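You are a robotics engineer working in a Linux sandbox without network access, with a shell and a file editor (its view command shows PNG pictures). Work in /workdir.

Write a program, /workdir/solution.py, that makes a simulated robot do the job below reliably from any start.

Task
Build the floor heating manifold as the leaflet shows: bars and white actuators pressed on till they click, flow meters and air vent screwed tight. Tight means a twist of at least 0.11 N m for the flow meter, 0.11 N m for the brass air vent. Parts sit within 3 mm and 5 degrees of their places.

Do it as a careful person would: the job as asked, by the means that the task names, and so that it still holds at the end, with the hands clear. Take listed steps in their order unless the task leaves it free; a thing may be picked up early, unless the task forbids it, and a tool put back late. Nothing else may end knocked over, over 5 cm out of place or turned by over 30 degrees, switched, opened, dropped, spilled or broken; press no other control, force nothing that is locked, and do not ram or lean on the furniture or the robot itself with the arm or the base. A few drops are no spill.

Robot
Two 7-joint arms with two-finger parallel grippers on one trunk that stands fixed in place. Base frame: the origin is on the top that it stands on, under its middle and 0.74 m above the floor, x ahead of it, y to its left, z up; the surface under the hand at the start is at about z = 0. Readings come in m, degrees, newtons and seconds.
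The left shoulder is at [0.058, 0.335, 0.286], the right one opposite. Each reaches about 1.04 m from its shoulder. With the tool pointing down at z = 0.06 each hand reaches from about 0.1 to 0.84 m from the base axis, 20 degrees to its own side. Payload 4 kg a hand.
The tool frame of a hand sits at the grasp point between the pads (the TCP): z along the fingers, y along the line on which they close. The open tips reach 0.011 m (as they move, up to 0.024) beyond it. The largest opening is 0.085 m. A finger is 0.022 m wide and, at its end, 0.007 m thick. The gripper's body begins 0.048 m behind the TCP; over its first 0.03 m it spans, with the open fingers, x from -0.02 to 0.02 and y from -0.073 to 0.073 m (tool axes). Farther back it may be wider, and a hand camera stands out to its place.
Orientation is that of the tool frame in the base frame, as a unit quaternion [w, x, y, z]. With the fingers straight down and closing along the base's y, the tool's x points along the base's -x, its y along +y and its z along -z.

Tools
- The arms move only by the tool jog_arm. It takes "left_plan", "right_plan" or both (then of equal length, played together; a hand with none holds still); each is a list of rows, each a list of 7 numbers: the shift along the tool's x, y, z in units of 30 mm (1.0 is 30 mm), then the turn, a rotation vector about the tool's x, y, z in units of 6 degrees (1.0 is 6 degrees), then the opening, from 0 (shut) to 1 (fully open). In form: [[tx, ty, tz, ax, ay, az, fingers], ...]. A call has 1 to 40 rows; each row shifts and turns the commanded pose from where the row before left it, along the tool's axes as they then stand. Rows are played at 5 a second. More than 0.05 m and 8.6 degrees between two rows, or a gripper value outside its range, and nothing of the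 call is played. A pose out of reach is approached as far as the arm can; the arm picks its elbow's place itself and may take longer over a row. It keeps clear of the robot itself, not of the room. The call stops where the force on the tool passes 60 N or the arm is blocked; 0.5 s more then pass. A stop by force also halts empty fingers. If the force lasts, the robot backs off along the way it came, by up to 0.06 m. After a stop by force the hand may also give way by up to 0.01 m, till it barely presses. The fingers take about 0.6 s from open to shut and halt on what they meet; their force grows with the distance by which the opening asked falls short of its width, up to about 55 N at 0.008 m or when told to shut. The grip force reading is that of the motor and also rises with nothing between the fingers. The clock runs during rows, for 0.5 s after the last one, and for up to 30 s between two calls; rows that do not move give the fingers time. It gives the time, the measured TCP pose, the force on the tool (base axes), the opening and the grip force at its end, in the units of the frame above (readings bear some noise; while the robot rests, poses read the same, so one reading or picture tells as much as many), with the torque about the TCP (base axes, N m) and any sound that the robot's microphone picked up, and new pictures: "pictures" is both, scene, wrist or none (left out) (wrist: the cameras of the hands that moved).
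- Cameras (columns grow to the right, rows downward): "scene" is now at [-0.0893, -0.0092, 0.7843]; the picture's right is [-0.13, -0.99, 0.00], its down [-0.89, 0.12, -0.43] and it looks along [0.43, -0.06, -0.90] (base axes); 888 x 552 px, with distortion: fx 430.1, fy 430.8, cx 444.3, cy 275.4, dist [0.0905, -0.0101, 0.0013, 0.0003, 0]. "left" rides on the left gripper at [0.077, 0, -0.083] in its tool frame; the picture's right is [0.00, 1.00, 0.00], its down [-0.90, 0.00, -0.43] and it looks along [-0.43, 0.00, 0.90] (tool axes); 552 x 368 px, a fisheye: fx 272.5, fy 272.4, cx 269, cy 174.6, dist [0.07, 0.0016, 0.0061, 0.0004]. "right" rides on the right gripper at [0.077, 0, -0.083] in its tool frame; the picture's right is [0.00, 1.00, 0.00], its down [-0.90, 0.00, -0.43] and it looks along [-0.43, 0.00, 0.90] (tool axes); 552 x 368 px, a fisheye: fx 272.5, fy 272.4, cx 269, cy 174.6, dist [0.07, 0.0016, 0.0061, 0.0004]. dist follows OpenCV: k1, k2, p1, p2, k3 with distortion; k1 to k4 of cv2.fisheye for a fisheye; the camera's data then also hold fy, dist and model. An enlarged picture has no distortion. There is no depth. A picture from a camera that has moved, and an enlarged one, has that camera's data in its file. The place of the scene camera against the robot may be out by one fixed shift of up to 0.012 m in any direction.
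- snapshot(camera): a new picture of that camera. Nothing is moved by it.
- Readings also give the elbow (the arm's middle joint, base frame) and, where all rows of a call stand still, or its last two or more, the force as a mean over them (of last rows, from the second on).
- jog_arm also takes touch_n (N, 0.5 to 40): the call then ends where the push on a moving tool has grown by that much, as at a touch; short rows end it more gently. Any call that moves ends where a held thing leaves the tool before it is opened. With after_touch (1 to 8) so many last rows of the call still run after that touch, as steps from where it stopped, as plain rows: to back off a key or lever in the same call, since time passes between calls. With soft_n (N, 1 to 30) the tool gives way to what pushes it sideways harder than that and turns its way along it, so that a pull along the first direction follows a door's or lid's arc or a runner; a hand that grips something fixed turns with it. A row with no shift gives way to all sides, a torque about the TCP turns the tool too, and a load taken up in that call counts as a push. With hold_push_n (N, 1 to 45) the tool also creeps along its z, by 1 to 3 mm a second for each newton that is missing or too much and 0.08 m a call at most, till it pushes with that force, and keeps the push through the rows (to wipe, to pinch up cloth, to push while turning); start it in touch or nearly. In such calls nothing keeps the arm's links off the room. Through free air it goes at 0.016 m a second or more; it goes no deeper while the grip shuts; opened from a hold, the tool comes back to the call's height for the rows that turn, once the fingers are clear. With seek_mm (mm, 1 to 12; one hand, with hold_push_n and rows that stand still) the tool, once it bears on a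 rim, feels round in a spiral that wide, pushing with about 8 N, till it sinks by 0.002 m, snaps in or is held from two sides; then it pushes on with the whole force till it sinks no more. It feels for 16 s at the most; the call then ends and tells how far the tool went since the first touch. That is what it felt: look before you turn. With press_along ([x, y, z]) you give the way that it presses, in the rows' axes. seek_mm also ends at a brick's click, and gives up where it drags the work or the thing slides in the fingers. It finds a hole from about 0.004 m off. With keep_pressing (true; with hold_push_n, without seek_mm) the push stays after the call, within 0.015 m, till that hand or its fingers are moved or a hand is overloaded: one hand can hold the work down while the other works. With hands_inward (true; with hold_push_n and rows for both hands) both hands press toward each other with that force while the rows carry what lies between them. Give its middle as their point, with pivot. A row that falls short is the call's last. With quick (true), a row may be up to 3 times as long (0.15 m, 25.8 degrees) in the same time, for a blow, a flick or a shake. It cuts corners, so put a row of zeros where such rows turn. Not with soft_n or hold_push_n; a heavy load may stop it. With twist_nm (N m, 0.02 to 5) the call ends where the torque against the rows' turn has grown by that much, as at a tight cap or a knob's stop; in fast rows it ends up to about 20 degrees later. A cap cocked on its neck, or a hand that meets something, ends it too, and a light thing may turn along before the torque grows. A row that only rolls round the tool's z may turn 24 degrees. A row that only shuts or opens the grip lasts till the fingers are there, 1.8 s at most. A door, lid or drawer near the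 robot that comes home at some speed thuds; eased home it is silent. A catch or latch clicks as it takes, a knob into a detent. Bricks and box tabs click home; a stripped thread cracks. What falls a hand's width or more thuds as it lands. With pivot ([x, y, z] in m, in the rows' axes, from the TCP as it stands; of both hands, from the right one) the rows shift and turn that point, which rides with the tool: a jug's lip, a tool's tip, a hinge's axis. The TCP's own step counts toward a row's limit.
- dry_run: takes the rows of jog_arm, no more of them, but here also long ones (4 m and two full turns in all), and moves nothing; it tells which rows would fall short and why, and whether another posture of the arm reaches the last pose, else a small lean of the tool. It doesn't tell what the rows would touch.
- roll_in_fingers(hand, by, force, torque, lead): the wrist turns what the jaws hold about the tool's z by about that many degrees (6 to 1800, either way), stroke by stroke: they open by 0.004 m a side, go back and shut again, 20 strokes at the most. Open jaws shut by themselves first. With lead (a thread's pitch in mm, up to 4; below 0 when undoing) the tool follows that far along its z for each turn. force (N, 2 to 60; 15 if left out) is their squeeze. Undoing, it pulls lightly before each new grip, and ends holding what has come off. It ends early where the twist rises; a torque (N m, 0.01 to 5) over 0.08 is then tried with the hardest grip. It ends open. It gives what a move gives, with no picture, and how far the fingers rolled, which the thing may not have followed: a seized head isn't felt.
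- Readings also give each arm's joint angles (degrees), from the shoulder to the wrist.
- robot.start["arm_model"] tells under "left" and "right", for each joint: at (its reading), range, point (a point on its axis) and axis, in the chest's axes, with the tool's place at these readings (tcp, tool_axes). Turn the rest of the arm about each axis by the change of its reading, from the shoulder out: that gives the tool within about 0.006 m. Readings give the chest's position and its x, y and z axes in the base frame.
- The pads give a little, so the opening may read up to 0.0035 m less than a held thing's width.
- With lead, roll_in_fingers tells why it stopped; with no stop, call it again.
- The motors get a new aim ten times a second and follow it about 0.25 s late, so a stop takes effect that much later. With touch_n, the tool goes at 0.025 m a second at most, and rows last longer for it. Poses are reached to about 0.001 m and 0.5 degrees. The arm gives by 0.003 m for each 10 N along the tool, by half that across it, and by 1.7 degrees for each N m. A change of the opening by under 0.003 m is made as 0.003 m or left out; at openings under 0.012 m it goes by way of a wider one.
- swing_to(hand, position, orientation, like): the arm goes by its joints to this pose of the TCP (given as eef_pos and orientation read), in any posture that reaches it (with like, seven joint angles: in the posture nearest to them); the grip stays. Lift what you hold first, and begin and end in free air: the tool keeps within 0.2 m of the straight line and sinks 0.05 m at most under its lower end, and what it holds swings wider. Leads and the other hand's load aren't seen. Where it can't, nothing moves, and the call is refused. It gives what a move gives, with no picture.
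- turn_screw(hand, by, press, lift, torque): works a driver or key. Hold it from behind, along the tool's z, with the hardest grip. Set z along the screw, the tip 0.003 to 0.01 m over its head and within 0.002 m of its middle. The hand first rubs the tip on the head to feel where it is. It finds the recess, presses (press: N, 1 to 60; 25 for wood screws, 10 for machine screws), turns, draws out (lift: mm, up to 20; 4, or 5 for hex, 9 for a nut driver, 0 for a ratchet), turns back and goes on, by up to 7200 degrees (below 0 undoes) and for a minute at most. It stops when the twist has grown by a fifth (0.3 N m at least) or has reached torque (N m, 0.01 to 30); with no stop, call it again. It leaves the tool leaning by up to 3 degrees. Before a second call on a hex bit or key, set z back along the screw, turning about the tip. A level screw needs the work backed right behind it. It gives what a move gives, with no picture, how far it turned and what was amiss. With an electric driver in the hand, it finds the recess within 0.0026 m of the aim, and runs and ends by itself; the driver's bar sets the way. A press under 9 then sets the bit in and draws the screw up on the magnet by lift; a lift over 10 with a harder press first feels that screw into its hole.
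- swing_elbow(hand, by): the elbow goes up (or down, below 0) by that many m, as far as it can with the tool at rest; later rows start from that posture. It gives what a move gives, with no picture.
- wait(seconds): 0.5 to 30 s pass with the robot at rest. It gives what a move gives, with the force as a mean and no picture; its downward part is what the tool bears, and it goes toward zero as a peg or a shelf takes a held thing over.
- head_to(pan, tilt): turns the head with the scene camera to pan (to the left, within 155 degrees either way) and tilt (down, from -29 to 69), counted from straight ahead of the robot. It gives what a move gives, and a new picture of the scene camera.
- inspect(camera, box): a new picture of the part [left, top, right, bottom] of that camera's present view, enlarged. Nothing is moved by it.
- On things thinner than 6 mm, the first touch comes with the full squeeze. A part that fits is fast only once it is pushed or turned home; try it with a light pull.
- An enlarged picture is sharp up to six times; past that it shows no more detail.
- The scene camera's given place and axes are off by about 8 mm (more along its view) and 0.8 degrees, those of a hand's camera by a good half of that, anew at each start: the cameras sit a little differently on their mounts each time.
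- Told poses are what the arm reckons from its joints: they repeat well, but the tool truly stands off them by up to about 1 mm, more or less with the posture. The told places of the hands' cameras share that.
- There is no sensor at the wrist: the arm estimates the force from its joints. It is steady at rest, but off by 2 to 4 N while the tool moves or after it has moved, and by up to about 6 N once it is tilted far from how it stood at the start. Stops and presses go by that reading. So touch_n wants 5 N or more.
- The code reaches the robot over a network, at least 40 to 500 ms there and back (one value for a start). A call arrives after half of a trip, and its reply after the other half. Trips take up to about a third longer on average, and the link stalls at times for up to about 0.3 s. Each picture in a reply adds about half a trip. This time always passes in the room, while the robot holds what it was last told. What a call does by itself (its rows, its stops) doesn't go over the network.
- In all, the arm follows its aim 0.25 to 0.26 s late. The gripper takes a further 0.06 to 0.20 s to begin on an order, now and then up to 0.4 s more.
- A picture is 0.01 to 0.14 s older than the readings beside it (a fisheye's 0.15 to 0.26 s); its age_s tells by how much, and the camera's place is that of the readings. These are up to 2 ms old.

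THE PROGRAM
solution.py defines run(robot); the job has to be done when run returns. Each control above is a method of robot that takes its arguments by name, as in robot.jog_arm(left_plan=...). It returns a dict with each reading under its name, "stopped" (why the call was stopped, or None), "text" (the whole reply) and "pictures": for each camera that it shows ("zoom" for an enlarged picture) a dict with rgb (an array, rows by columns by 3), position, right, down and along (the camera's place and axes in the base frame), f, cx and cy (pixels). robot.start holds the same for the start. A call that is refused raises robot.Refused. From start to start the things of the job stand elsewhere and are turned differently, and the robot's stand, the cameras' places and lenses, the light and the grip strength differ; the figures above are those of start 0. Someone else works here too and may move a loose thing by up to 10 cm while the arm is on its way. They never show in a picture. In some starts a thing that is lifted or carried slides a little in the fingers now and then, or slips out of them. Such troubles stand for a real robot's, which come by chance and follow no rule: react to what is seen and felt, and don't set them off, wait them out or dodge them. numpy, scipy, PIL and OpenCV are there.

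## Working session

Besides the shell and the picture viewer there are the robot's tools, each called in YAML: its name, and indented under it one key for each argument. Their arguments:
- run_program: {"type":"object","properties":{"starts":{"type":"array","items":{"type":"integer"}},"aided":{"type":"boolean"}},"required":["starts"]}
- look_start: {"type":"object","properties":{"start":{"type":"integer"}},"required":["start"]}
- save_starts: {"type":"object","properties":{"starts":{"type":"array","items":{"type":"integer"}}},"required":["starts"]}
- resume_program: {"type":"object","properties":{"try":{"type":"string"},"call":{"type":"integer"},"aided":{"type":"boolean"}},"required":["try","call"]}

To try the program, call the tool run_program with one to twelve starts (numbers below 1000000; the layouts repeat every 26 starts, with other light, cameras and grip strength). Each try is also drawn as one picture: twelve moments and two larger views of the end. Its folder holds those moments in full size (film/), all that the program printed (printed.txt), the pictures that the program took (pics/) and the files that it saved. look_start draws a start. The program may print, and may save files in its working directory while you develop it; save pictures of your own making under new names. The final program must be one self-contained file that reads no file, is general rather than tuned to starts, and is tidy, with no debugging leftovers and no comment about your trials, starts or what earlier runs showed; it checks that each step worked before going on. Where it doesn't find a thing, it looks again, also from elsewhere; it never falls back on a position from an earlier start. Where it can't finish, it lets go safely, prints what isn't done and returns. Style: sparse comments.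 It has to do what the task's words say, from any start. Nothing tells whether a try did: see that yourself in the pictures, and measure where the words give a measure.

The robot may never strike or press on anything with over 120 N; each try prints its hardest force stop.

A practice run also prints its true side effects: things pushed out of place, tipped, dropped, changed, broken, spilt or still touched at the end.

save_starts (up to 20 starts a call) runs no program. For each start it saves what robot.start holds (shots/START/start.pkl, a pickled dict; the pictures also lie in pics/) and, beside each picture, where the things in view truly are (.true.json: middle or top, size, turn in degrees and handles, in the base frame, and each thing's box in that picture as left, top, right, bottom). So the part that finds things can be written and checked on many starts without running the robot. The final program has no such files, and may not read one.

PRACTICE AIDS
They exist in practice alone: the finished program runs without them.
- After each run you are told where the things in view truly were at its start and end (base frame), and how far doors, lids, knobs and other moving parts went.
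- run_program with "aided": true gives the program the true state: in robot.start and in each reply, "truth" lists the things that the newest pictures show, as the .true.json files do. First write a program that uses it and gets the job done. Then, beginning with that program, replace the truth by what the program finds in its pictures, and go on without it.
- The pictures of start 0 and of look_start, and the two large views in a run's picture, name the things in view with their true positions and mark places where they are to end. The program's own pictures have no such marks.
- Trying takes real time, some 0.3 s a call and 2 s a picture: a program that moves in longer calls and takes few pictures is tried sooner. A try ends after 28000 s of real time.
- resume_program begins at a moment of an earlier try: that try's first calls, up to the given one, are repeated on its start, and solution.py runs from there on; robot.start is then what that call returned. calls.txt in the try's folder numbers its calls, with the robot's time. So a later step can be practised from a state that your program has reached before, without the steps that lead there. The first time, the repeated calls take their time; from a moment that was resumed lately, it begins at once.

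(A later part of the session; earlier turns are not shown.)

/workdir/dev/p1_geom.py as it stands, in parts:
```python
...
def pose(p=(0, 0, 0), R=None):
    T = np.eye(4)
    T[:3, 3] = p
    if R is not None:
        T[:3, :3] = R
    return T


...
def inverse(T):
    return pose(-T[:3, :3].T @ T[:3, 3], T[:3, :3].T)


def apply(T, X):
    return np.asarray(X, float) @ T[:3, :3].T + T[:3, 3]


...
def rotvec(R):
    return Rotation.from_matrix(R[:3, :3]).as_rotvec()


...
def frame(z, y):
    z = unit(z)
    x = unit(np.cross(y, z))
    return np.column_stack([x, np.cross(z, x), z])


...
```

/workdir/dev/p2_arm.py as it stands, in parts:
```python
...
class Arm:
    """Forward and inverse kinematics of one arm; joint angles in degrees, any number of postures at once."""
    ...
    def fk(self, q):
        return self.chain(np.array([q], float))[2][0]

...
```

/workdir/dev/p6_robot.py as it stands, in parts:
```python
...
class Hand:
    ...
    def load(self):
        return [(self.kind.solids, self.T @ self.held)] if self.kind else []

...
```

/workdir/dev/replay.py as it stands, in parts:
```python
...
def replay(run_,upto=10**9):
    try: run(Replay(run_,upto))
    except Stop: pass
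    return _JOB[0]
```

```bash
cd /workdir; cat dev/p7_job.py | tail -n +331; cat dev/hook.py dev/build.sh
```

```text
        self.check_held(giver)
        choices = takings(kind, giver.held)
        goals = np.array([giver.T @ B for B, _ in choices]).reshape(-1, 4, 4)
        taker.fingers(opening)
        ways = self.mover(taker, beside=giver.bodies()).ways_in(goals, [cost for _, cost in choices], -0.09 * goals[:, None, :3, 2])
        grasp = inverse(giver.held) @ choices[self.travel(taker, self.ranked(taker, ways))][0]
        taker.trail.append(taker.T)
        taker.line(giver.T @ giver.held @ grasp @ pose(-0.045 * EZ))
        before = giver.held
        self.check_held(giver, [self.view(taker, apply(giver.T @ giver.held, kind.middle), kind.size + 0.02)])
        if apart(kind, before, giver.held) > (5 * MM if kind.spins else 10 * MM):
            raise Trouble(f'the {kind.name} has slid in the fingers')
        G = giver.T @ giver.held @ grasp
        taker.line(G @ pose(-0.03 * EZ))
        if taker.touch(G, 10) and gap(taker.T, G)[0] > 3 * MM:
            raise Trouble(f'the hands met over the {kind.name}')
        giver.check_load()
        held = inverse(grasp)
        taker.take(kind, pose(held[:3, 3], frame(held[:3, 2], EY)) if kind.spins else held, kind.top_width)
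        taker.trail.clear()
        giver.trail.append(giver.T @ pose(-0.07 * EZ))
        giver.let_go(14 * MM)
        giver.back_out()
        self.park(giver)
        return taker

    def put_down(self, hand):
        kind, goals, costs = hand.kind, [], []
        spins = [turned(EZ, a) for a in (range(0, 360, 30) if kind.spins else [0])]
        points, prices = map(np.array, zip(*self.free_places(0.0, 0.1)))
        free = clearance(points[:, None] + 0.01 * EZ, kind.size + 0.01, self.obstacles()) > 0.01
        for point, rest, yaw, spin in itertools.product(points[free], kind.rests, range(0, 360, 60), spins):
            G = pose(point) @ turned(EZ, yaw) @ rest @ spin @ inverse(hand.held)
            if G[2, 2] < -0.6:
                goals.append(G)
                costs.append(4 * G[2, 2] + 3 * np.linalg.norm(point - hand.T[:3, 3]))
        self.park(self.other(hand))
        ways = self.mover(hand, hand.width + 14 * MM).ways_in(shifted(goals, 2 * MM * EZ), costs, from_above(goals)) if goals else None
        G = goals[self.travel(hand, self.ranked(hand, ways) if goals else [])]
        for via in from_above([G])[0]:
            hand.line(shifted(G, via))
            hand.trail.append(hand.T)
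        hand.touch(shifted(G, -6 * MM * EZ), 7)
        self.loose.append(Thing(kind, G @ hand.held, 1, False))
        hand.let_go(14 * MM)
        hand.back_out()

    def refit_board(self, view, others=()):
        """The board's pose as this view has it, by all that is built on it."""
        whole = Kind('manifold', [solid for solids, T in self.manifold() for solid in moved(solids, inverse(self.board) @ T)], [], [], 0, 4)
        return fit([view], whole, self.board, [1.5, 1.5, 1, 0.1, 0.1, 0.3], [3, 2, 1.2, 0.8], [*others, *(thing.body for thing in self.loose)])

    def set_on(self, hand, seat):
        """Lowers the part onto its seat till it touches, and gives the seat's pose as the hand's camera has it."""
        kind, screwed = hand.kind, hand.kind in (METER, VENT)
        seats = [seat @ turned(EZ, a) for a in (range(0, 360, 30) if kind.spins else [0])]
        goals = [self.board @ each @ inverse(hand.held) for each in seats]
        other, lift = self.other(hand), 0.03 if kind.spins else 0.04
        mover = self.mover(hand, hand.width + 10 * MM, beside=other.bodies(other.home))
        ways = self.ranked(hand, mover.ways_in(goals, np.zeros(len(goals)), [0.1 * EZ, lift * EZ], 180 * screwed))
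        self.park(other)
        seat = seats[self.travel(hand, ways)]
        hand.trail.append(hand.T)
        target = self.board @ seat
        for _ in range(4):
            hand.line(shifted(target, lift * EZ) @ inverse(hand.held))
            view = self.check_held(hand)
            target = self.refit_board(view, hand.load()) @ seat
            if apart(kind, hand.T @ hand.held, shifted(target, lift * EZ)) < 1.2 * MM:
                break
        hand.line(shifted(target, (REST[kind] + 8) * MM * EZ) @ inverse(hand.held), 0.01)
        hand.touch(shifted(target, (REST[kind] - 7) * MM * EZ) @ inverse(hand.held), 8)
        height = ((hand.T @ hand.held)[2, 3] - target[2, 3]) / MM
        if height > REST[kind] + 4:
            raise Trouble(f'the {kind.name} stands {height:.0f} mm over its seat')
        return target

    def press(self, hand):
        """Presses the held part home till it clicks."""
        down = (hand.T[:3, :3].T @ -EZ).tolist()
        heard = self.link.call('jog_arm', **{f'{hand.side}_plan': [[0] * 7] * 10}, hold_push_n=45, press_along=down).get('heard')
        if 'snap' not in str(heard):
            start = hand.T
            heard = hand.play([*between(start, shifted(start, -17 * MM * EZ), 1.5 * MM), *[shifted(start, -17 * MM * EZ)] * 2]).get('heard')
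            hand.play([shifted(hand.T, MM * EZ)])
        if 'snap' not in str(heard):
            raise Trouble(f'the {hand.kind.name} did not click')

    def screw(self, hand, target):
        """Starts the thread, sets the hand true over it and turns the part till it is tight."""
        kind, start = hand.kind, hand.T
        axis = pose((start @ hand.held)[:3, 3])
        hand.play([axis @ turned(EZ, -a) @ inverse(axis) @ start for a in range(7, 141, 7)], hold_push_n=8)
        height = hand.T[2, 3]
        hand.let_go(9 * MM)
        hand.play(between(hand.T, pose([*target[:2, 3], height], frame(-EZ, start[:3, 1])), 0.01))
        rolled = 0
        for _ in range(6):
            reply = self.link.call('roll_in_fingers', hand=hand.side, by=720, torque=0.2, lead=2, force=25)
            rolled += float(reply.get('fingers rolled', 0))
            hand.opening = hand.width
            if 'torque asked for' in str(reply['stopped']) and rolled > 800:
                return
        raise Trouble(f'the {kind.name} does not come tight')

    def seated(self, view, kind, seat):
        """How far the view has the part off its seat, in m and degrees; None if it does not show it there."""
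        board = self.refit_board(view)
        others = [(solids, board @ inverse(self.board) @ T) for solids, T in self.manifold()]
        T = fit([view], kind, board @ seat, [1.5, 1.5, 4, 2, 2, 1], [5, 3, 2, 1.2, 0.8], others)
        if rate(view, kind, T, others)[0] > 0.6 * LEAST[kind]:
            return np.linalg.norm(apply(T, kind.middle) - apply(board @ seat, kind.middle)), angle(T[:3, 2], EZ)

    def build(self, kind, seat):
        hand = next((hand for hand in self.hands if hand.kind), None) or self.pick(self.find(kind))
        self.check_held(hand)
        if hand.held[2, 2] > -0.9:
            hand = self.hand_over(hand)
            self.check_held(hand)
        target = self.set_on(hand, seat)
        if kind in (METER, VENT):
            self.screw(hand, target)
        else:
            self.press(hand)
        hand.let_go(10 * MM * (hand.opening == 0))
        hand.trail = [shifted(hand.T, 0.09 * EZ)]
        hand.back_out()
        off = self.seated(self.view(hand, apply(target, kind.middle), 0.11), kind, seat)
        if off is None or off[0] > 3 * MM or off[1] > 5:
            raise Trouble(f'the {kind.name} does not sit right')
        self.fitted.append((kind, seat))

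    def recover(self):
        """Brings both hands into free air."""
        for hand in sorted(self.hands, key=lambda hand: bool(hand.kind)):
            if not hand.kind and hand.opening == 0:
                hand.let_go(14 * MM)
            hand.back_out()

    def persist(self, name, step, tries):
        """Tries a step till it works, and tells whether it did."""
        for attempt in range(tries):
            self.whim = 0.7 * attempt
            try:
                self.recover()
                step()
                return True
            except Trouble as trouble:
                print(f'{name}: {trouble}')
        return False

    def finish(self):
        for hand in self.hands:
            if hand.kind:
                self.put_down(hand)
            self.park(hand)


def run(robot):
    job = Job(robot)
    if job.persist('looking round', job.set_up, 3):
        for kind, seat in STEPS:
            if not job.persist(kind.name, functools.partial(job.build, kind, seat), 8):
                break
    job.persist('clearing the hands', job.finish, 4)
    left = [kind.name for kind, _ in STEPS[len(job.fitted):]]
    print('Not fitted: ' + ', '.join(left) if left else 'The manifold is built.')


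# ---- dev hook
import pickle, time, traceback, os
np.set_printoptions(suppress=True, precision=1, linewidth=220)
_NAMES = {'red manifold bar': RED_BAR, 'blue manifold bar': BLUE_BAR, 'flow meter': METER, 'valve actuator': ACTUATOR, 'brass air vent': VENT}
_REC, _TRUTH, _JOB = [], [[]], []
def _pack(r):
    r = dict(r)
    if r.get('pictures'):
        r['pictures'] = {c: {**p, 'rgb': cv2.imencode('.png', np.asarray(p['rgb']), [cv2.IMWRITE_PNG_COMPRESSION, 1])[1]} for c, p in r['pictures'].items()}
    return r
class _Spy:
    def __init__(s, robot):
        s.robot, s.start, s.Refused = robot, robot.start, robot.Refused
        _REC.append(('start', {}, _pack(robot.start)))
    def __getattr__(s, name):
        def f(**k):
            try: r = getattr(s.robot, name)(**k)
            except s.Refused as e:
                _REC.append((name, k, str(e))); print(f'      [{len(_REC)-1}] refused', name, str(e)[:100]); raise
            _REC.append((name, k, _pack(r)))
            if r.get('pictures') and 'truth' in r: _TRUTH[0] = r['truth']
            odd = [l[:170] for l in r.get('text', '').split('\n') if l.startswith(('stopped', 'heard', 'fingers rolled')) or 'leant' in l or 'out of reach' in l or 'left the' in l]
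            if odd: print(f'      [{len(_REC)-1}]', name, *odd)
            return r
        return f
def _err(kind, T):
    m = apply(T, kind.middle if kind.spins else [-.005, 0, .001])
    c = [t for t in _TRUTH[0] if _NAMES.get(t['name']) is kind]
    if not c: return ''
    t = min(c, key=lambda t: np.linalg.norm(t['centre'] - m))
    return f"err {(m - t['centre']) * 1000} tilt {angle(T[:3, 2], EZ):.1f}/{t['tilt']}"
def _wrap(cls, name, after):
    f = getattr(cls, name)
    def g(self, *a, **k):
        t = time.process_time()
        try: r = f(self, *a, **k)
        except Trouble as e:
            print(f'  [{len(_REC)-1}] {name} FAILED {e}'); raise
        text = after(self, r, *a, **k)
        if text is not None: print(f"  [{len(_REC)-1}] {self.link.state.get('time_s', 0):.0f}s cpu {time.process_time()-t:.1f} {name} {text}")
        return r
    setattr(cls, name, g)
def _held(h): return f'{h.side} w {h.width*1000:.1f} p {h.held[:3,3]*1000} axis {np.degrees(h.held[:3,2] if h.kind.spins else h.held[:3,0])}' if h.kind else 'empty'
_wrap(Bench, 'observe', lambda s, r, v: ''.join(f"\n        {t.kind.name} {t.score:.2f} {'close' if t.close else ''} {t.middle*1000} {_err(t.kind, t.T)}" for t in s.loose if v.pixel(np.array([.3,0,0])) > 1.5*MM and v.eye[2] > .7 or np.linalg.norm(t.middle[:2] - v.at_height(np.array(v.shape[::-1])/2, 0)[:2]) < .15))
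_wrap(Bench, 'survey_room', lambda s, r, v: f'edge {s.edge} board {None if s.board is None else s.board[:3,3]*1000} leaflet {None if s.leaflet is None else s.leaflet[:3,3]*1000}')
_wrap(Bench, 'calibrate', lambda s, r, h, d: f'{h.side} {h.correction[:3,3]*1000} {np.degrees(rotvec(h.correction))*10}/10 board {s.board[:3,3]*1000} {np.degrees(rotvec(s.board))[2]:.2f}')
_wrap(Bench, 'set_up', lambda s, r: f'scene {s.scene_correction[:3,3]*1000} {np.degrees(rotvec(s.scene_correction))}')
_wrap(Bench, 'travel', lambda s, r, h, w: f'{h.side} {h.T[:3,3]*1000} z {h.T[:3,2]*10} q {h.q.round()} cost {w[0][0]:.2f} n {len(w)}' if os.path.exists('/workdir/dev/verbose') else None)
_wrap(Job, 'approach', lambda s, r, h, t, g, v: f'{t.kind.name} {_err(t.kind, t.T)} F {h.reading("wrist_force")}')
_wrap(Job, 'pick', lambda s, r, t: _held(r))
_wrap(Job, 'check_held', lambda s, r, h, more=(): f'{_held(h)} score {rate(r, h.kind, h.T @ h.held)[0]:.2f} {_err(h.kind, h.T @ h.held)}')
_wrap(Job, 'hand_over', lambda s, r, h: f'{_held(r)} at {r.T[:3,3]*1000}')
_wrap(Job, 'put_down', lambda s, r, h: f'{h.T[:3,3]*1000}')
_wrap(Job, 'refit_board', lambda s, r, *a: f'{(r[:3,3]-s.board[:3,3])*1000}')
_wrap(Job, 'set_on', lambda s, r, h, seat: f'{h.side} over seat {((h.T @ h.held)[:3,3]-r[:3,3])*1000} F {h.reading("wrist_force")} q {h.q.round()}')
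_wrap(Job, 'press', lambda s, r, h: f'z {(h.T @ h.held)[2,3]*1000:.1f}')
_wrap(Job, 'screw', lambda s, r, h, t: f'{(h.T[:3,3]-t[:3,3])*1000} q {h.q.round()}')
_wrap(Job, 'seated', lambda s, r, v, kind, seat: f'{r and (round(r[0]*1000,1), round(r[1],1))} nominal {_err(kind, s.board @ seat)}')
_wrap(Job, 'build', lambda s, r, kind, seat: f'======== {kind.name} DONE')
_run = run
def run(robot):
    t = time.time()
    try: _run(_Spy(robot))
    except Exception:
        traceback.print_exc(file=__import__('sys').stdout)
    finally:
        print(f'calls {len(_REC)-1} cpu {time.process_time():.0f} wall {time.time()-t:.0f}')
        if type(robot).__name__ != 'Replay': pickle.dump(_REC, open('rec.pkl', 'wb'))
#!/bin/bash
cd /workdir/dev; cat p1_geom.py p2_arm.py p3_shapes.py p4_vision.py p5_plan.py p6_robot.py p7_job.py > ../solution.py
[ "$1" = final ] || cat hook.py >> ../solution.py
python3 -m py_compile ../solution.py && wc -l ../solution.py
```

```bash
cd /workdir; cat dev/replay.py; cat tmp/rec.py; cat dev/fake.py; ls runs; ls runs/014_start2 | head
```

```text
# usage: exec(open('dev/replay.py').read()); R=Replay('runs/013_start2', upto); run(R)
import os; os.environ['OPENBLAS_NUM_THREADS']='1'
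import sys,pickle,json,time,glob
for _f in 'p1_geom p2_arm p3_shapes p4_vision p5_plan p6_robot p7_job hook'.split(): exec(compile(open(f'/workdir/dev/{_f}.py').read(),f'/workdir/dev/{_f}.py','exec'))
exec('def draw'+open('/workdir/dev/lib.py').read().split('def draw')[1])
class Stop(BaseException): pass
class Refused(Exception): pass
def unpack(r):
    r=dict(r)
    if r.get('pictures'): r['pictures']={c:{**p,'rgb':cv2.imdecode(p['rgb'],1)} for c,p in r['pictures'].items()}
    return r
class Replay:
    Refused=Refused;replay=True
    def __init__(s,run,upto=10**9):
        s.rec=pickle.load(open(glob.glob(f'/workdir/runs/{run}*')[0]+'/rec.pkl','rb'));s.start=unpack(s.rec[0][2]);s.n=0;s.upto=min(upto,len(s.rec)-1)
    def __getattr__(s,name):
        def f(**k):
            s.n+=1
            if s.n>s.upto: raise Stop
            n,a,r=s.rec[s.n]
            if n!=name: print('DIVERGED',s.n,n,name);raise Stop
            if isinstance(r,str): raise Refused(r)
            return unpack(r)
        return f
VIEWS=[]
_vi=View.__init__
def _vinit(s,p,*a,**k): _vi(s,p,*a,**k);s.picture=p['rgb'];s.n=len(_REC)-1;VIEWS.append(s);del VIEWS[:-12]
View.__init__=_vinit
_ji=Bench.__init__
def _jinit(s,r): _JOB[:]=[s];_ji(s,r)
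Bench.__init__=_jinit
def replay(run_,upto=10**9):
    try: run(Replay(run_,upto))
    except Stop: pass
    return _JOB[0]
import sys,pickle,glob,numpy as np
np.set_printoptions(suppress=True,precision=1,linewidth=200)
rec=pickle.load(open(glob.glob(f'/workdir/runs/{sys.argv[1]}*')[0]+'/rec.pkl','rb'))
for i in range(int(sys.argv[2]),int(sys.argv[3])+1):
    n,k,r=rec[i]
    h=k.get('hand') or k.get('camera') or ('left' if 'left_plan' in k else 'right')
    if isinstance(r,str) or h+'_eef_pos' not in r: print(i,n,h,r if isinstance(r,str) else '');continue
    rows=k.get(h+'_plan');d=np.sum(rows,0)[:6]*([30]*3+[6]*3) if rows else ''
    print(i,n,h,rows and len(rows),d,rows and round(rows[-1][6]*85,1),{a:b for a,b in k.items() if a in('touch_n','hold_push_n','by')},'->',r['time_s'],np.array(r[h+'_eef_pos'])*1000,'F',r[h+'_wrist_force'],r.get(h+'_mean force',''),'w',r[h+'_grip_width'],[l[:150] for l in r['text'].split('\n') if not l.startswith(('left_','right_','chest','head','time')) and 'joints allow' not in l])
# kinematic stand-in for the robot: catches plain errors and planning failures; vision is replaced by the layout's truth
import sys,pickle,json,time
src=''.join(open(f'/workdir/dev/{f}.py').read() for f in 'p1_geom p2_arm p3_shapes p4_vision p5_plan p6_robot p7_job'.split())
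exec(compile(src,'/workdir/solution.py','exec'))
np.set_printoptions(suppress=True,precision=1,linewidth=200)
NAMES={'red manifold bar':RED_BAR,'blue manifold bar':BLUE_BAR,'flow meter':METER,'valve actuator':ACTUATOR,'brass air vent':VENT}

class Refused(Exception): pass
class Fake:
    Refused=Refused
    def __init__(s,i):
        s.start=pickle.load(open(f'/workdir/shots/{i}/start.pkl','rb'));s.st={k:v for k,v in s.start.items() if k!='pictures'}
        s.arm={h:Arm(s.start['arm_model'][h],pose(s.start['chest position'])) for h in('left','right')};s.n=0;s.expect=0;s.deg=0
    def put(s,h,q):
        T=s.arm[h].fk(q);s.st.update({h+'_joint angles':q,h+'_eef_pos':T[:3,3],h+'_orientation':np.roll(Rotation.from_matrix(T[:3,:3]).as_quat(),1)})
    def reply(s,**k): s.n+=1;return {**s.st,'stopped':None,**k}
    def swing_to(s,hand,position,orientation,like):
        s.deg+=np.abs(np.array(like)-s.st[hand+'_joint angles']).max();s.put(hand,np.array(like));return s.reply()
    def head_to(s,pan,tilt): s.st['head pan, tilt']=[pan,tilt];return s.reply()
    def jog_arm(s,left_plan=None,right_plan=None,**o):
        h='left' if left_plan else 'right';rows=left_plan or right_plan;a=s.arm[h];q=np.array([s.st[h+'_joint angles']],float);T=a.fk(q[0]);stop=None
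        for r in rows:
            assert np.linalg.norm(r[:3])*.03<=.05 and np.linalg.norm(r[3:6])*6<=8.6 and 0<=r[6]<=1,r
            T=T@pose(np.array(r[:3])*.03,rotation(np.radians(np.array(r[3:6])*6)));q,ok=a.track(q,T)
            if a.room(q)[0]<0: print('      JOINT LIMIT',h,q.round());stop='limit';break
        s.put(h,q[0]);g=rows[-1][6]*.085
        if g>0 or s.expect: s.st[h+'_grip_width']=g or s.expect;s.expect=0
        return s.reply(heard='snap',stopped=stop)
    def roll_in_fingers(s,**k): return s.reply(**{'fingers rolled':620,'stopped':'torque asked for'})
def layout(i):
    F,th,e=pickle.load(open(f'/workdir/tmp/lay{i}.pkl','rb'));L=[]
    for t in th:
        k=NAMES.get(t['name'])
        if k:
            T=turned(EZ,t['yaw']+180*(k in(VENT,ACTUATOR)))@k.rests[(0 if t['tilt']>40 else -1)]
            m=apply(T,k.middle if k.spins else [-.005,0,.001]);T=pose([*(t['centre']-m)[:2],0])@T;L.append(Thing(k,T,1,True))
    t=[t for t in th if 'leaf' in t['name']][0];lf=pose([*t['centre'][:2],0],turn(EZ,t['yaw']+90))@pose([-.0965,0,0])
    B=[T for n,T in F if n=='board'][0];d=[];w=[]
    for n,T in F:
        k=[k for k in PARTS if k.name==n]
        if k:
            m=apply(T,k[0].middle);x=min((t.middle-m for t in L if t.kind is k[0]),key=np.linalg.norm)
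            if np.linalg.norm(x)<.03: d.append(x);w.append(1/(.01+np.linalg.norm(m-B[:3,3])**2))
    return e,pose((B[:3,3]+np.average(d,0,w))*[1,1,0]),lf,L
class Dry(Job):
    def view(s,*a): return None
    def survey_room(s,v): s.edge,s.board,s.leaflet,s.loose=s.lay
    def set_up(s):
        s.edge=s.lay[0]
        for hand in s.hands: hand.line(shifted(hand.T,max(0,.41-hand.T[2,3])*EZ))
        for hand in s.hands: s.park(hand)
        s.link.call('head_to',pan=0,tilt=62);s.survey_room(0)
        for hand in s.hands:
            for heading in (0,90,180,270): s.go_and_see(apply(s.board,BOARD.middle),.33,[hand],20,heading)
    def find(s,kind):
        ts=[t for t in s.loose if t.kind is kind]
        if not ts: raise KeyError
        t=ts[s.random.integers(len(ts))];s.go_and_see(t.middle,.2+kind.size);return t
    def check_held(s,*a): pass
    def approach(s,hand,thing,grasp,vias):
        for via in vias: hand.line(shifted(thing.T@grasp,via));hand.trail.append(hand.T)
    def refit_board(s,*a): return s.board
    def seated(s,*a): return 0,0
_take=Hand.take
def take(s,kind,held,width):
    s.link.robot.expect=width;_take(s,kind,held,width)
    print(f'    {s.side} takes {kind.name} at',s.T[:3,3]*1000,'tilt %.0f'%angle(s.T[:3,2],-EZ),'held',held[:3,3]*1000,'%.0f'%angle(held[:3,2],-EZ),s.q.round())
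Hand.take=take
if __name__=='__main__':
  for i in map(int,sys.argv[1:]):
    t0=time.time();r=Fake(i);job=Dry(r);job.lay=layout(i);print('layout',i,'edge %.2f'%job.lay[0])
    if not job.persist('PROBLEM setup',job.set_up,3): continue
    for kind,seat_ in STEPS:
        try:
            if not job.persist('PROBLEM '+kind.name,functools.partial(job.build,kind,seat_),3): print('FAILED');job.fitted.append((kind,seat_))
        except KeyError: print('    missing',kind.name);job.fitted.append((kind,seat_))
    print('  calls',r.n,'swing s %.0f'%(r.deg/22),'time %.0f'%(time.time()-t0))
003_start10
004_start0
005_start0
006_start0
007_start0
008_start0
009_start0
010_start0
011_start0
012_start0
013_start2
014_start2
calls.txt
film
film.png
pics
printed.txt
rec.pkl
solution.py
```

```bash
cd /workdir; cat > tmp/he.py <<'E'
exec(open('/workdir/dev/replay.py').read())
np.set_printoptions(suppress=True,precision=2,linewidth=200)
rec=pickle.load(open('runs/014_start2/rec.pkl','rb'))
def TT(r,h): return pose(r[h+'_eef_pos'],Rotation.from_quat(np.roll(r[h+'_orientation'],-1)).as_matrix())
def told(p): return pose(p['position'],frame(p['along'],p['down']))
s=rec[0][2]
for h in('left','right'):
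    M=inverse(TT(s,h))@told(s['pictures'][h]);print(h,'start',M[:3,3]*1000,np.degrees(rotvec(M)))
last=dict(s);n=0
for i,(name,k,r) in enumerate(rec[:200]):
    if isinstance(r,str) or i==0: continue
    if r.get('pictures') and k.get('camera') in('left','right'):
        h=k['camera'];p=list(r['pictures'].values())[0]
        if n==0: print([a for a in r], [a for a in p])
        n+=1
        M=inverse(TT(last,h))@told(p);print(i,name,h,rec[i-1][0],M[:3,3]*1000,np.degrees(rotvec(M)),p.get('age_s'),r.get('time_s'),last['time_s'])
    last.update(r)
E
python3 tmp/he.py
```

```text
left start [ 77.9  -0.1 -82.3] [-19.97 -19.96  88.39]
right start [ 75.7    0.16 -83.1 ] [-20.02 -19.95  88.33]
['stopped', 'text', '1.58 times; it has an f, cx and cy of its own', 'truth', 'pictures'] ['position', 'right', 'down', 'along', 'f', 'cx', 'cy', 'age_s', 'rgb']
11 inspect left swing_to [ 76.01  -0.43 -81.91] [-20.02 -19.99  88.38] 0.206 None 28.6
14 inspect left swing_to [ 77.3   -1.08 -81.79] [-20.13 -20.    88.04] 0.203 None 34.8
19 inspect left swing_to [ 77.76   0.05 -82.36] [-20.02 -19.89  88.35] 0.204 None 50.9
21 inspect left swing_to [ 76.39   0.71 -82.19] [-19.93 -19.94  88.41] 0.193 None 55.0
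24 inspect right swing_to [ 78.35   0.21 -83.07] [-19.96 -20.05  88.48] 0.212 None 63.6
26 inspect right swing_to [ 76.86   1.16 -83.09] [-20.01 -20.01  88.44] 0.216 None 66.7
29 inspect right swing_to [ 75.57  -0.38 -83.08] [-19.97 -19.85  88.3 ] 0.195 None 73.8
31 inspect right swing_to [ 76.71  -1.07 -82.52] [-19.98 -19.79  88.32] 0.205 None 77.6
36 inspect left swing_to [ 76.03  -0.43 -82.65] [-20.17 -19.97  88.28] 0.207 None 100.2
40 inspect left jog_arm [ 76.16  -0.38 -82.54] [-19.97 -19.9   88.32] 0.193 None 110.2
42 inspect left jog_arm [ 76.11  -0.37 -82.17] [-19.99 -19.83  88.28] 0.202 None 112.0
47 inspect left jog_arm [ 76.23   0.07 -81.89] [-20.04 -20.09  88.37] 0.208 None 118.6
51 inspect left swing_to [ 77.99   0.43 -82.81] [-19.93 -19.96  88.37] 0.188 None 131.8
55 inspect right jog_arm [ 77.85  -0.35 -83.04] [-20.01 -20.01  88.36] 0.19 None 138.3
56 inspect left inspect [ 77.79   0.53 -82.98] [-19.92 -19.95  88.39] 0.211 None 138.3
64 inspect right swing_to [ 77.91   0.09 -83.44] [-19.96 -19.94  88.44] 0.208 None 153.2
68 inspect right jog_arm [ 76.8   -1.18 -83.61] [-19.9  -19.91  88.35] 0.198 None 162.7
70 inspect right jog_arm [ 76.58  -1.13 -83.3 ] [-20.03 -19.81  88.4 ] 0.2 None 164.1
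72 inspect right jog_arm [ 76.81  -1.03 -83.09] [-19.99 -19.98  88.4 ] 0.196 None 165.4
74 inspect right jog_arm [ 76.8   -1.05 -82.95] [-19.94 -19.99  88.43] 0.191 None 166.7
87 snapshot right swing_to [ 76.57  -1.59 -83.13] [-20.03 -19.89  88.35] 0.195 None 214.9
91 snapshot left swing_to [ 75.96   0.08 -82.78] [-20.   -20.05  88.38] 0.199 None 226.5
95 snapshot right swing_to [ 77.11   1.07 -83.45] [-19.91 -19.98  88.33] 0.215 None 241.5
100 snapshot left swing_to [ 76.98   0.88 -81.93] [-19.93 -19.97  88.36] 0.209 None 255.8
105 snapshot right swing_to [ 78.37  -0.19 -83.04] [-19.98 -20.05  88.32] 0.206 None 276.6
108 snapshot right swing_to [ 77.72  -0.53 -82.9 ] [-20.07 -20.05  88.35] 0.209 None 293.1
111 snapshot left swing_to [ 75.88   0.01 -81.97] [-20.07 -19.99  88.37] 0.217 None 303.9
115 snapshot right swing_to [ 77.49  -1.09 -82.83] [-20.03 -19.95  88.33] 0.194 None 315.1
125 snapshot left swing_to [ 76.    -0.15 -82.44] [-20.01 -20.02  88.31] 0.218 None 339.2
137 snapshot right swing_to [ 77.14   1.15 -83.22] [-19.97 -19.96  88.36] 0.212 None 392.5
142 snapshot left swing_to [ 77.47  -0.77 -81.94] [-19.95 -20.01  88.38] 0.199 None 410.1
146 snapshot right swing_to [ 78.01   0.69 -83.15] [-19.98 -19.99  88.38] 0.197 None 426.6
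150 snapshot left swing_to [ 77.16   0.71 -82.08] [-19.98 -19.83  88.34] 0.19 None 438.1
155 snapshot right swing_to [ 75.75   0.02 -83.74] [-20.07 -19.97  88.34] 0.214 None 458.9
158 snapshot right swing_to [ 77.91  -0.06 -83.29] [-19.95 -20.01  88.41] 0.19 None 476.2
161 snapshot left swing_to [ 75.86  -0.39 -82.29] [-20.01 -20.04  88.37] 0.205 None 486.5
165 snapshot right swing_to [ 77.8    1.09 -82.77] [-19.97 -20.05  88.36] 0.192 None 500.6
169 snapshot left swing_to [ 77.06  -0.89 -82.07] [-20.01 -20.1   88.36] 0.205 None 512.0
175 snapshot right swing_to [ 77.75  -1.06 -83.01] [-20.08 -19.9   88.35] 0.207 None 548.4
179 snapshot left swing_to [ 76.88  -0.83 -82.47] [-19.86 -20.01  88.34] 0.193 None 563.2
184 snapshot right swing_to [ 76.34   1.08 -83.44] [-19.9  -19.95  88.32] 0.201 None 580.0
192 snapshot left swing_to [ 75.98   0.41 -82.44] [-20.01 -19.9   88.41] 0.189 None 600.2
```

```bash
cd /workdir; cat > tmp/he.py <<'E'
exec(open('/workdir/dev/replay.py').read())
np.set_printoptions(suppress=True,precision=2,linewidth=200)
rec=pickle.load(open('runs/014_start2/rec.pkl','rb'))
def TT(r,h): return pose(r[h+'_eef_pos'],Rotation.from_quat(np.roll(r[h+'_orientation'],-1)).as_matrix())
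def told(p): return pose(p['position'],frame(p['along'],p['down']))
s=rec[0][2]
arm={h:Arm(s['arm_model'][h],pose(s['chest position'])) for h in('left','right')}
print(s['arm_model']['left'], s['left_orientation'], s['left_eef_pos'], s['pictures']['left']['position'],s['pictures']['left']['along'])
last=dict(s);n=0;out={'left':[],'right':[]}
for i,(name,k,r) in enumerate(rec[:300]):
    if isinstance(r,str): continue
    if i==0 or r.get('pictures') and k.get('camera') in('left','right'):
      for h in ([k['camera']] if i else ['left','right']):
        p=list(r['pictures'].values())[0] if i else r['pictures'][h]
        T=TT(last,h);F=arm[h].fk(last[h+'_joint angles'])
        out[h].append(f"{i} {h} cam-tool {(p['position']-apply(T,[.077,0,-.083]))*1000} cam-fk {(p['position']-apply(F,[.077,0,-.083]))*1000}  tool-fk {(T[:3,3]-F[:3,3])*1000} at {T[:3,3]} x {T[:3,0]}")
    last.update(r)
for h in out: print('\n'.join(out[h][:22]))
E
python3 tmp/he.py
```

```text
{'at': [-13.11, 4.11, 22.91, 91.84, -1.6, 84.35, -143.87], 'range': [[-175.0, 175.0], [-126.0, 126.0], [-175.0, 175.0], [2.0, 145.0], [-175.0, 175.0], [-117.0, 117.0], [-175.0, 175.0]], 'point': [[0.06, 0.33, -0.1283], [0.0588, 0.3352, 0.0], [0.072, 0.3449, 0.2099], [0.0905, 0.3431, 0.4195], [0.2618, 0.4603, 0.3989], [0.347, 0.5223, 0.3885], [0.3472, 0.5222, 0.2211]], 'axis': [[0.0, 0.0, -1.0], [-0.2269, 0.9739, 0.0], [0.0699, 0.0163, 0.9974], [-0.5871, 0.809, 0.0279], [0.8038, 0.5867, -0.098], [-0.5895, 0.8077, 0.0002], [0.0002, 0.0004, -1.0]], 'slides': [False, False, False, False, False, False, False], 'tcp': [0.3472, 0.5222, 0.079], 'tool_axes': [[-1.0, 0.0, -0.0002], [0.0, 1.0, 0.0004], [0.0002, 0.0004, -1.0]]} [0.0, 0.0, 1.0, 0.0] [0.3473, 0.5224, 0.3646] [0.27 0.52 0.45] [ 0.43  0.   -0.9 ]
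0 left cam-tool [-0.9 -0.1 -0.7] cam-fk [-0.81  0.37 -1.06]  tool-fk [ 0.07  0.43 -0.37] at [0.35 0.52 0.36] x [-1.  0.  0.]
11 left cam-tool [-1.13  0.44 -0.94] cam-fk [-1.67  0.   -1.02]  tool-fk [-0.64 -0.41  0.05] at [ 0.33 -0.09  0.27] x [ 0.99 -0.   -0.14]
14 left cam-tool [-1.27  0.22 -1.03] cam-fk [-1.28  0.06 -0.95]  tool-fk [-0.19 -0.07 -0.  ] at [ 0.31 -0.09  0.15] x [ 0.02  1.   -0.09]
19 left cam-tool [-0.67  0.05 -0.74] cam-fk [-0.88  0.17 -0.86]  tool-fk [-0.21 -0.05 -0.11] at [ 0.31 -0.07  0.15] x [-0.99 -0.   -0.14]
21 left cam-tool [-0.98  0.43 -0.61] cam-fk [-0.76  0.54 -0.4 ]  tool-fk [0.21 0.23 0.29] at [ 0.38 -0.02  0.25] x [ 0.07 -0.98  0.19]
36 left cam-tool [-0.88  0.43 -0.54] cam-fk [-0.66  0.06 -0.73]  tool-fk [ 0.4  -0.15 -0.29] at [0.33 0.17 0.25] x [ 0.98 -0.    0.21]
40 left cam-tool [-0.9   0.33 -0.39] cam-fk [-1.17  0.04 -0.56]  tool-fk [-0.45 -0.08  0.01] at [0.41 0.16 0.14] x [0.99 0.14 0.  ]
42 left cam-tool [-0.95  0.39 -0.75] cam-fk [-0.65  0.11 -0.3 ]  tool-fk [ 0.28 -0.35  0.46] at [0.4  0.17 0.06] x [ 0.99  0.14 -0.01]
47 left cam-tool [-0.78  0.01 -1.11] cam-fk [-1.1  -0.37 -0.57]  tool-fk [-0.16 -0.35  0.39] at [0.41 0.16 0.14] x [0.99 0.14 0.  ]
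51 left cam-tool [-1.    0.04 -0.46] cam-fk [-0.69  0.01 -0.8 ]  tool-fk [ 0.35  0.01 -0.32] at [0.34 0.2  0.14] x [-1. -0.  0.]
56 left cam-tool [-0.8   0.24 -0.46] cam-fk [-0.6   0.18 -0.82]  tool-fk [ 0.25 -0.09 -0.22] at [0.34 0.2  0.14] x [-1. -0.  0.]
91 left cam-tool [-0.97 -0.08 -0.43] cam-fk [-1.01 -0.39 -1.01]  tool-fk [-0.1  -0.39 -0.54] at [0.19 0.39 0.3 ] x [0.98 0.   0.21]
100 left cam-tool [-0.76  0.49 -1.05] cam-fk [-1.19  0.9  -1.01]  tool-fk [-0.24  0.46  0.13] at [0.14 0.19 0.3 ] x [-0.69 -0.69  0.21]
111 left cam-tool [-0.88 -0.01 -1.24] cam-fk [-1.06 -0.13 -1.1 ]  tool-fk [-0.13 -0.14  0.11] at [0.44 0.29 0.3 ] x [0.98 0.   0.21]
125 left cam-tool [-0.86  0.15 -0.76] cam-fk [-0.7  -0.06 -0.73]  tool-fk [ 0.19 -0.18  0.01] at [-0.06  0.39  0.3 ] x [ 0.98 -0.    0.21]
142 left cam-tool [-1.02 -0.05 -0.94] cam-fk [-0.99 -0.03 -0.78]  tool-fk [-0.05  0.05  0.11] at [0.29 0.35 0.3 ] x [-0.69  0.69  0.21]
150 left cam-tool [-0.75  0.25 -0.87] cam-fk [-0.86  0.55 -1.05]  tool-fk [-0.05  0.42 -0.1 ] at [0.14 0.18 0.3 ] x [-0.69 -0.7   0.21]
161 left cam-tool [-0.97  0.39 -0.93] cam-fk [-1.39  0.49 -0.92]  tool-fk [-0.4  -0.01 -0.  ] at [0.44 0.29 0.3 ] x [0.98 0.   0.21]
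169 left cam-tool [-1.04 -0.   -0.76] cam-fk [-0.86  0.08 -0.42]  tool-fk [0.17 0.19 0.22] at [0.05 0.43 0.3 ] x [ 0.01  1.   -0.09]
179 left cam-tool [-0.83 -0.   -0.55] cam-fk [-0.49 -0.09 -0.56]  tool-fk [ 0.42 -0.24  0.08] at [0.25 0.33 0.3 ] x [0.01 0.98 0.21]
192 left cam-tool [-0.91  0.33 -0.76] cam-fk [-0.6   0.37 -0.71]  tool-fk [0.24 0.13 0.13] at [0.06 0.18 0.3 ] x [ 0.69 -0.69  0.21]
205 left cam-tool [-1.03  0.03 -0.83] cam-fk [-1.27  0.05 -0.76]  tool-fk [-0.28  0.03  0.09] at [0.46 0.34 0.3 ] x [ 0.7  -0.69  0.21]
0 right cam-tool [1.3  0.16 0.1 ] cam-fk [ 1.23  0.02 -0.11]  tool-fk [-0.19 -0.41 -0.32] at [0.38 0.   0.29] x [-1.  0.  0.]
24 right cam-tool [ 1.34 -0.27  0.04] cam-fk [ 0.98 -0.12 -0.25]  tool-fk [-0.54 -0.12 -0.21] at [ 0.28 -0.14  0.26] x [ 1.   -0.03  0.03]
26 right cam-tool [ 1.13 -0.1   0.29] cam-fk [1.63 0.02 0.48]  tool-fk [0.44 0.15 0.14] at [ 0.27 -0.09  0.15] x [-0.01  1.   -0.1 ]
29 right cam-tool [ 1.42 -0.39  0.15] cam-fk [ 1.13 -0.11  0.07]  tool-fk [-0.22  0.1   0.05] at [ 0.33 -0.04  0.14] x [-1.    0.04  0.03]
31 right cam-tool [ 1.19  0.19 -0.13] cam-fk [ 1.3   0.19 -0.17]  tool-fk [ 0.21 -0.   -0.02] at [ 0.22 -0.02  0.25] x [-0.07 -0.98  0.2 ]
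55 right cam-tool [0.85 0.29 0.21] cam-fk [1.   0.57 0.4 ]  tool-fk [0.09 0.23 0.22] at [0.39 0.16 0.18] x [1.   0.01 0.  ]
64 right cam-tool [ 0.91 -0.29  0.35] cam-fk [1.15 0.42 0.38]  tool-fk [0.1  0.55 0.08] at [0.39 0.19 0.14] x [1.   0.01 0.01]
68 right cam-tool [1.18 0.22 0.59] cam-fk [1.33 0.17 0.49]  tool-fk [0.28 0.1  0.02] at [ 0.34 -0.1   0.1 ] x [-0.01 -1.    0.05]
70 right cam-tool [1.14 0.42 0.29] cam-fk [0.9  0.31 0.17]  tool-fk [-0.15 -0.03 -0.05] at [ 0.34 -0.1   0.1 ] x [-0.01 -1.    0.05]
72 right cam-tool [1.03 0.19 0.07] cam-fk [ 0.83  0.16 -0.09]  tool-fk [-0.23 -0.06 -0.19] at [ 0.34 -0.1   0.1 ] x [-0.   -1.    0.07]
74 right cam-tool [ 1.05  0.19 -0.05] cam-fk [ 0.92  0.08 -0.09]  tool-fk [-0.31 -0.1  -0.03] at [ 0.34 -0.1   0.1 ] x [-0.   -1.    0.01]
87 right cam-tool [1.59 0.45 0.04] cam-fk [ 1.1   0.38 -0.02]  tool-fk [-0.39 -0.02 -0.03] at [ 0.25 -0.55  0.3 ] x [ 0.   -0.98  0.2 ]
95 right cam-tool [1.16 0.01 0.07] cam-fk [1.43 0.24 0.07]  tool-fk [0.33 0.1  0.05] at [ 0.2  -0.41  0.28] x [0.07 0.98 0.19]
105 right cam-tool [1.33 0.19 0.33] cam-fk [ 1.13  0.   -0.09]  tool-fk [-0.31 -0.24 -0.36] at [ 0.24 -0.11  0.3 ] x [ 0.98 -0.    0.21]
108 right cam-tool [0.72 0.53 0.06] cam-fk [ 0.46  0.34 -0.15]  tool-fk [-0.29 -0.12 -0.19] at [ 0.44 -0.56  0.3 ] x [0.98 0.   0.21]
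115 right cam-tool [ 1.13  0.41 -0.06] cam-fk [1.16 0.4  0.11]  tool-fk [0.04 0.08 0.21] at [-0.04 -0.57  0.3 ] x [ 0.69 -0.69  0.21]
137 right cam-tool [1.15 0.1  0.25] cam-fk [1.3  0.27 0.42]  tool-fk [0.05 0.14 0.19] at [ 0.25 -0.66  0.3 ] x [-0.    0.98  0.21]
146 right cam-tool [ 1.21  0.19 -0.06] cam-fk [ 1.26  0.36 -0.06]  tool-fk [ 0.03  0.22 -0.01] at [ 0.17 -0.4   0.3 ] x [ 0.72  0.69 -0.04]
155 right cam-tool [1.37 0.01 0.47] cam-fk [1.75 0.15 0.36]  tool-fk [ 0.4  -0.02 -0.09] at [ 0.36 -0.11  0.3 ] x [-0.98  0.    0.21]
158 right cam-tool [0.83 0.05 0.47] cam-fk [1.45 0.18 0.01]  tool-fk [ 0.5  -0.13 -0.38] at [ 0.44 -0.56  0.3 ] x [ 0.98 -0.    0.21]
165 right cam-tool [ 1.35 -0.19 -0.05] cam-fk [1.35 0.4  0.12]  tool-fk [-0.02  0.66  0.15] at [-0.04 -0.65  0.3 ] x [0.69 0.69 0.21]
175 right cam-tool [1.27 0.23 0.17] cam-fk [1.42 0.48 0.19]  tool-fk [0.16 0.24 0.01] at [ 0.21 -0.57  0.3 ] x [ 0.69 -0.69  0.21]
```

```bash
cd /workdir; python3 tmp/rec.py 014 73 82 | cut -c1-420; python3 - <<'E'
import pickle,numpy as np
from scipy.spatial.transform import Rotation as R
np.set_printoptions(suppress=True,precision=2,linewidth=200)
for i in range(0,26,2):
    s=pickle.load(open(f'shots/{i}/start.pkl','rb'));o=[]
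    for h in('left','right'):
        r=R.from_quat(np.roll(s[h+'_orientation'],-1));p=s['pictures'][h]
        o.append((np.array(p['position'])-s[h+'_eef_pos']-r.apply([.077,0,-.083]))*1000);o.append(r.inv().apply(p['along'])*100)
    print(i,*o, repr(p['along'].tolist()) if i==0 else '')
E
```

```text
73 jog_arm right 1 [-1.7 -0.5  0.8  0.5 -3.1 -0.1] 0.0 {} -> 166.7 [342.2 -98.4  98.6] F [0.1, -0.7, -7.3]  w 0.0301 []
74 inspect right 
75 jog_arm right 4 [ 1.5  0.1 30.  -0.2  3.1  0.4] 0.0 {} -> 168.7 [ 342.4 -100.5   68.6] F [-1.6, 0.8, -5.1]  w 0.0301 []
76 jog_arm right 5 [-0.7  0.3 15.  -0.2  0.2  0.2] 0.0 {'touch_n': 8} -> 170.3 [ 342.4 -100.5   60.7] F [0.0, -0.8, -3.8]  w 0.0301 ["stopped in row 5 (right hand): the force on the tool changed by as much as was asked; the commanded pose now lies on the row's line, as far along as t"]
77 jog_arm right 10 [0 0 0 0 0 0] 0 {'hold_push_n': 45} -> 172.9 [ 342.3 -100.9   59. ] F [-5.5, -8.1, 41.2] [-4.65, -6.8, 33.35] w 0.0301 ['heard: snap']
78 jog_arm right 1 [0. 0. 0. 0. 0. 0.] 40.1 {} -> 174.3 [ 342.3 -100.8   59. ] F [-0.1, -0.8, -1.3] [0.08, -0.67, -2.01] w 0.0403 []
79 jog_arm right 5 [  5.5  -0.4 -89.8   0.    0.    0. ] 40.1 {} -> 175.9 [ 341.8 -100.8  130.1] F [-0.4, 1.2, -2.4]  w 0.0403 []
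80 swing_to right None  None {} -> 179.7 [ 425.1 -248.   223. ] F [-0.4, 0.3, -3.8]  w 0.0403 []
81 swing_to right None  None {} -> 183.3 [ 407.1 -413.6  322. ] F [-1.6, -0.1, -2.5]  w 0.0403 []
82 swing_to right None  None {} -> 187.0 [ 299.2 -531.   420. ] F [-1.6, -0.8, -2.5]  w 0.0403 []
0 [ 0.6  0.8 -1. ] [-42.95  -0.16  90.31] [ 0.03 -1.25  0.05] [-43.05  -0.04  90.26] [0.4287, -0.0013, -0.9035]
2 [-0.9 -0.1 -0.7] [-42.99   0.01  90.29] [1.3  0.16 0.1 ] [-43.03   0.1   90.26] 
4 [ 2.6  -0.11 -4.1 ] [-43.26   0.03  90.16] [-1.1  0.   0.3] [-43.22  -0.07  90.18] 
6 [ 0.77  0.4  -0.45] [-43.21   0.04  90.19] [-0.5 -1.   0.2] [-43.24   0.07  90.17] 
8 [ 0.6   0.11 -0.5 ] [-43.05  -0.1   90.26] [-0.8  -0.35  0.3 ] [-43.04   0.03  90.27] 
10 [ 0.2   0.97 -0.8 ] [-43.03   0.05  90.27] [ 0.2 -1.3  0.4] [-43.    -0.1   90.28] 
12 [-0.6   0.17 -0.6 ] [-43.09  -0.01  90.24] [ 1.  -0.4  0.1] [-43.02   0.01  90.27] 
14 [ 1.   0.2 -0.5] [-42.98  -0.14  90.29] [-0.9 -0.7  0. ] [-43.14  -0.04  90.22] 
16 [ 0.8 -0.4 -0.8] [-43.21   0.08  90.18] [-1.2  0.3 -0. ] [-43.22   0.12  90.17] 
18 [ 0.73  0.5  -0.55] [-43.08   0.09  90.24] [-0.37 -0.2  -0.05] [-43.07   0.03  90.25] 
20 [-0.   0.7 -0.7] [-43.01   0.15  90.28] [ 0.47 -1.29  0.25] [-42.93   0.1   90.33] 
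22 [ 0.1  -0.39 -0.6 ] [-43.04   0.16  90.26] [-0.2   0.55  0.  ] [-43.03   0.29  90.26] 
24 [-0.6  0.5 -0.8] [-43.09  -0.06  90.23] [ 1.5 -0.5  0. ] [-43.08  -0.04  90.24] 
```

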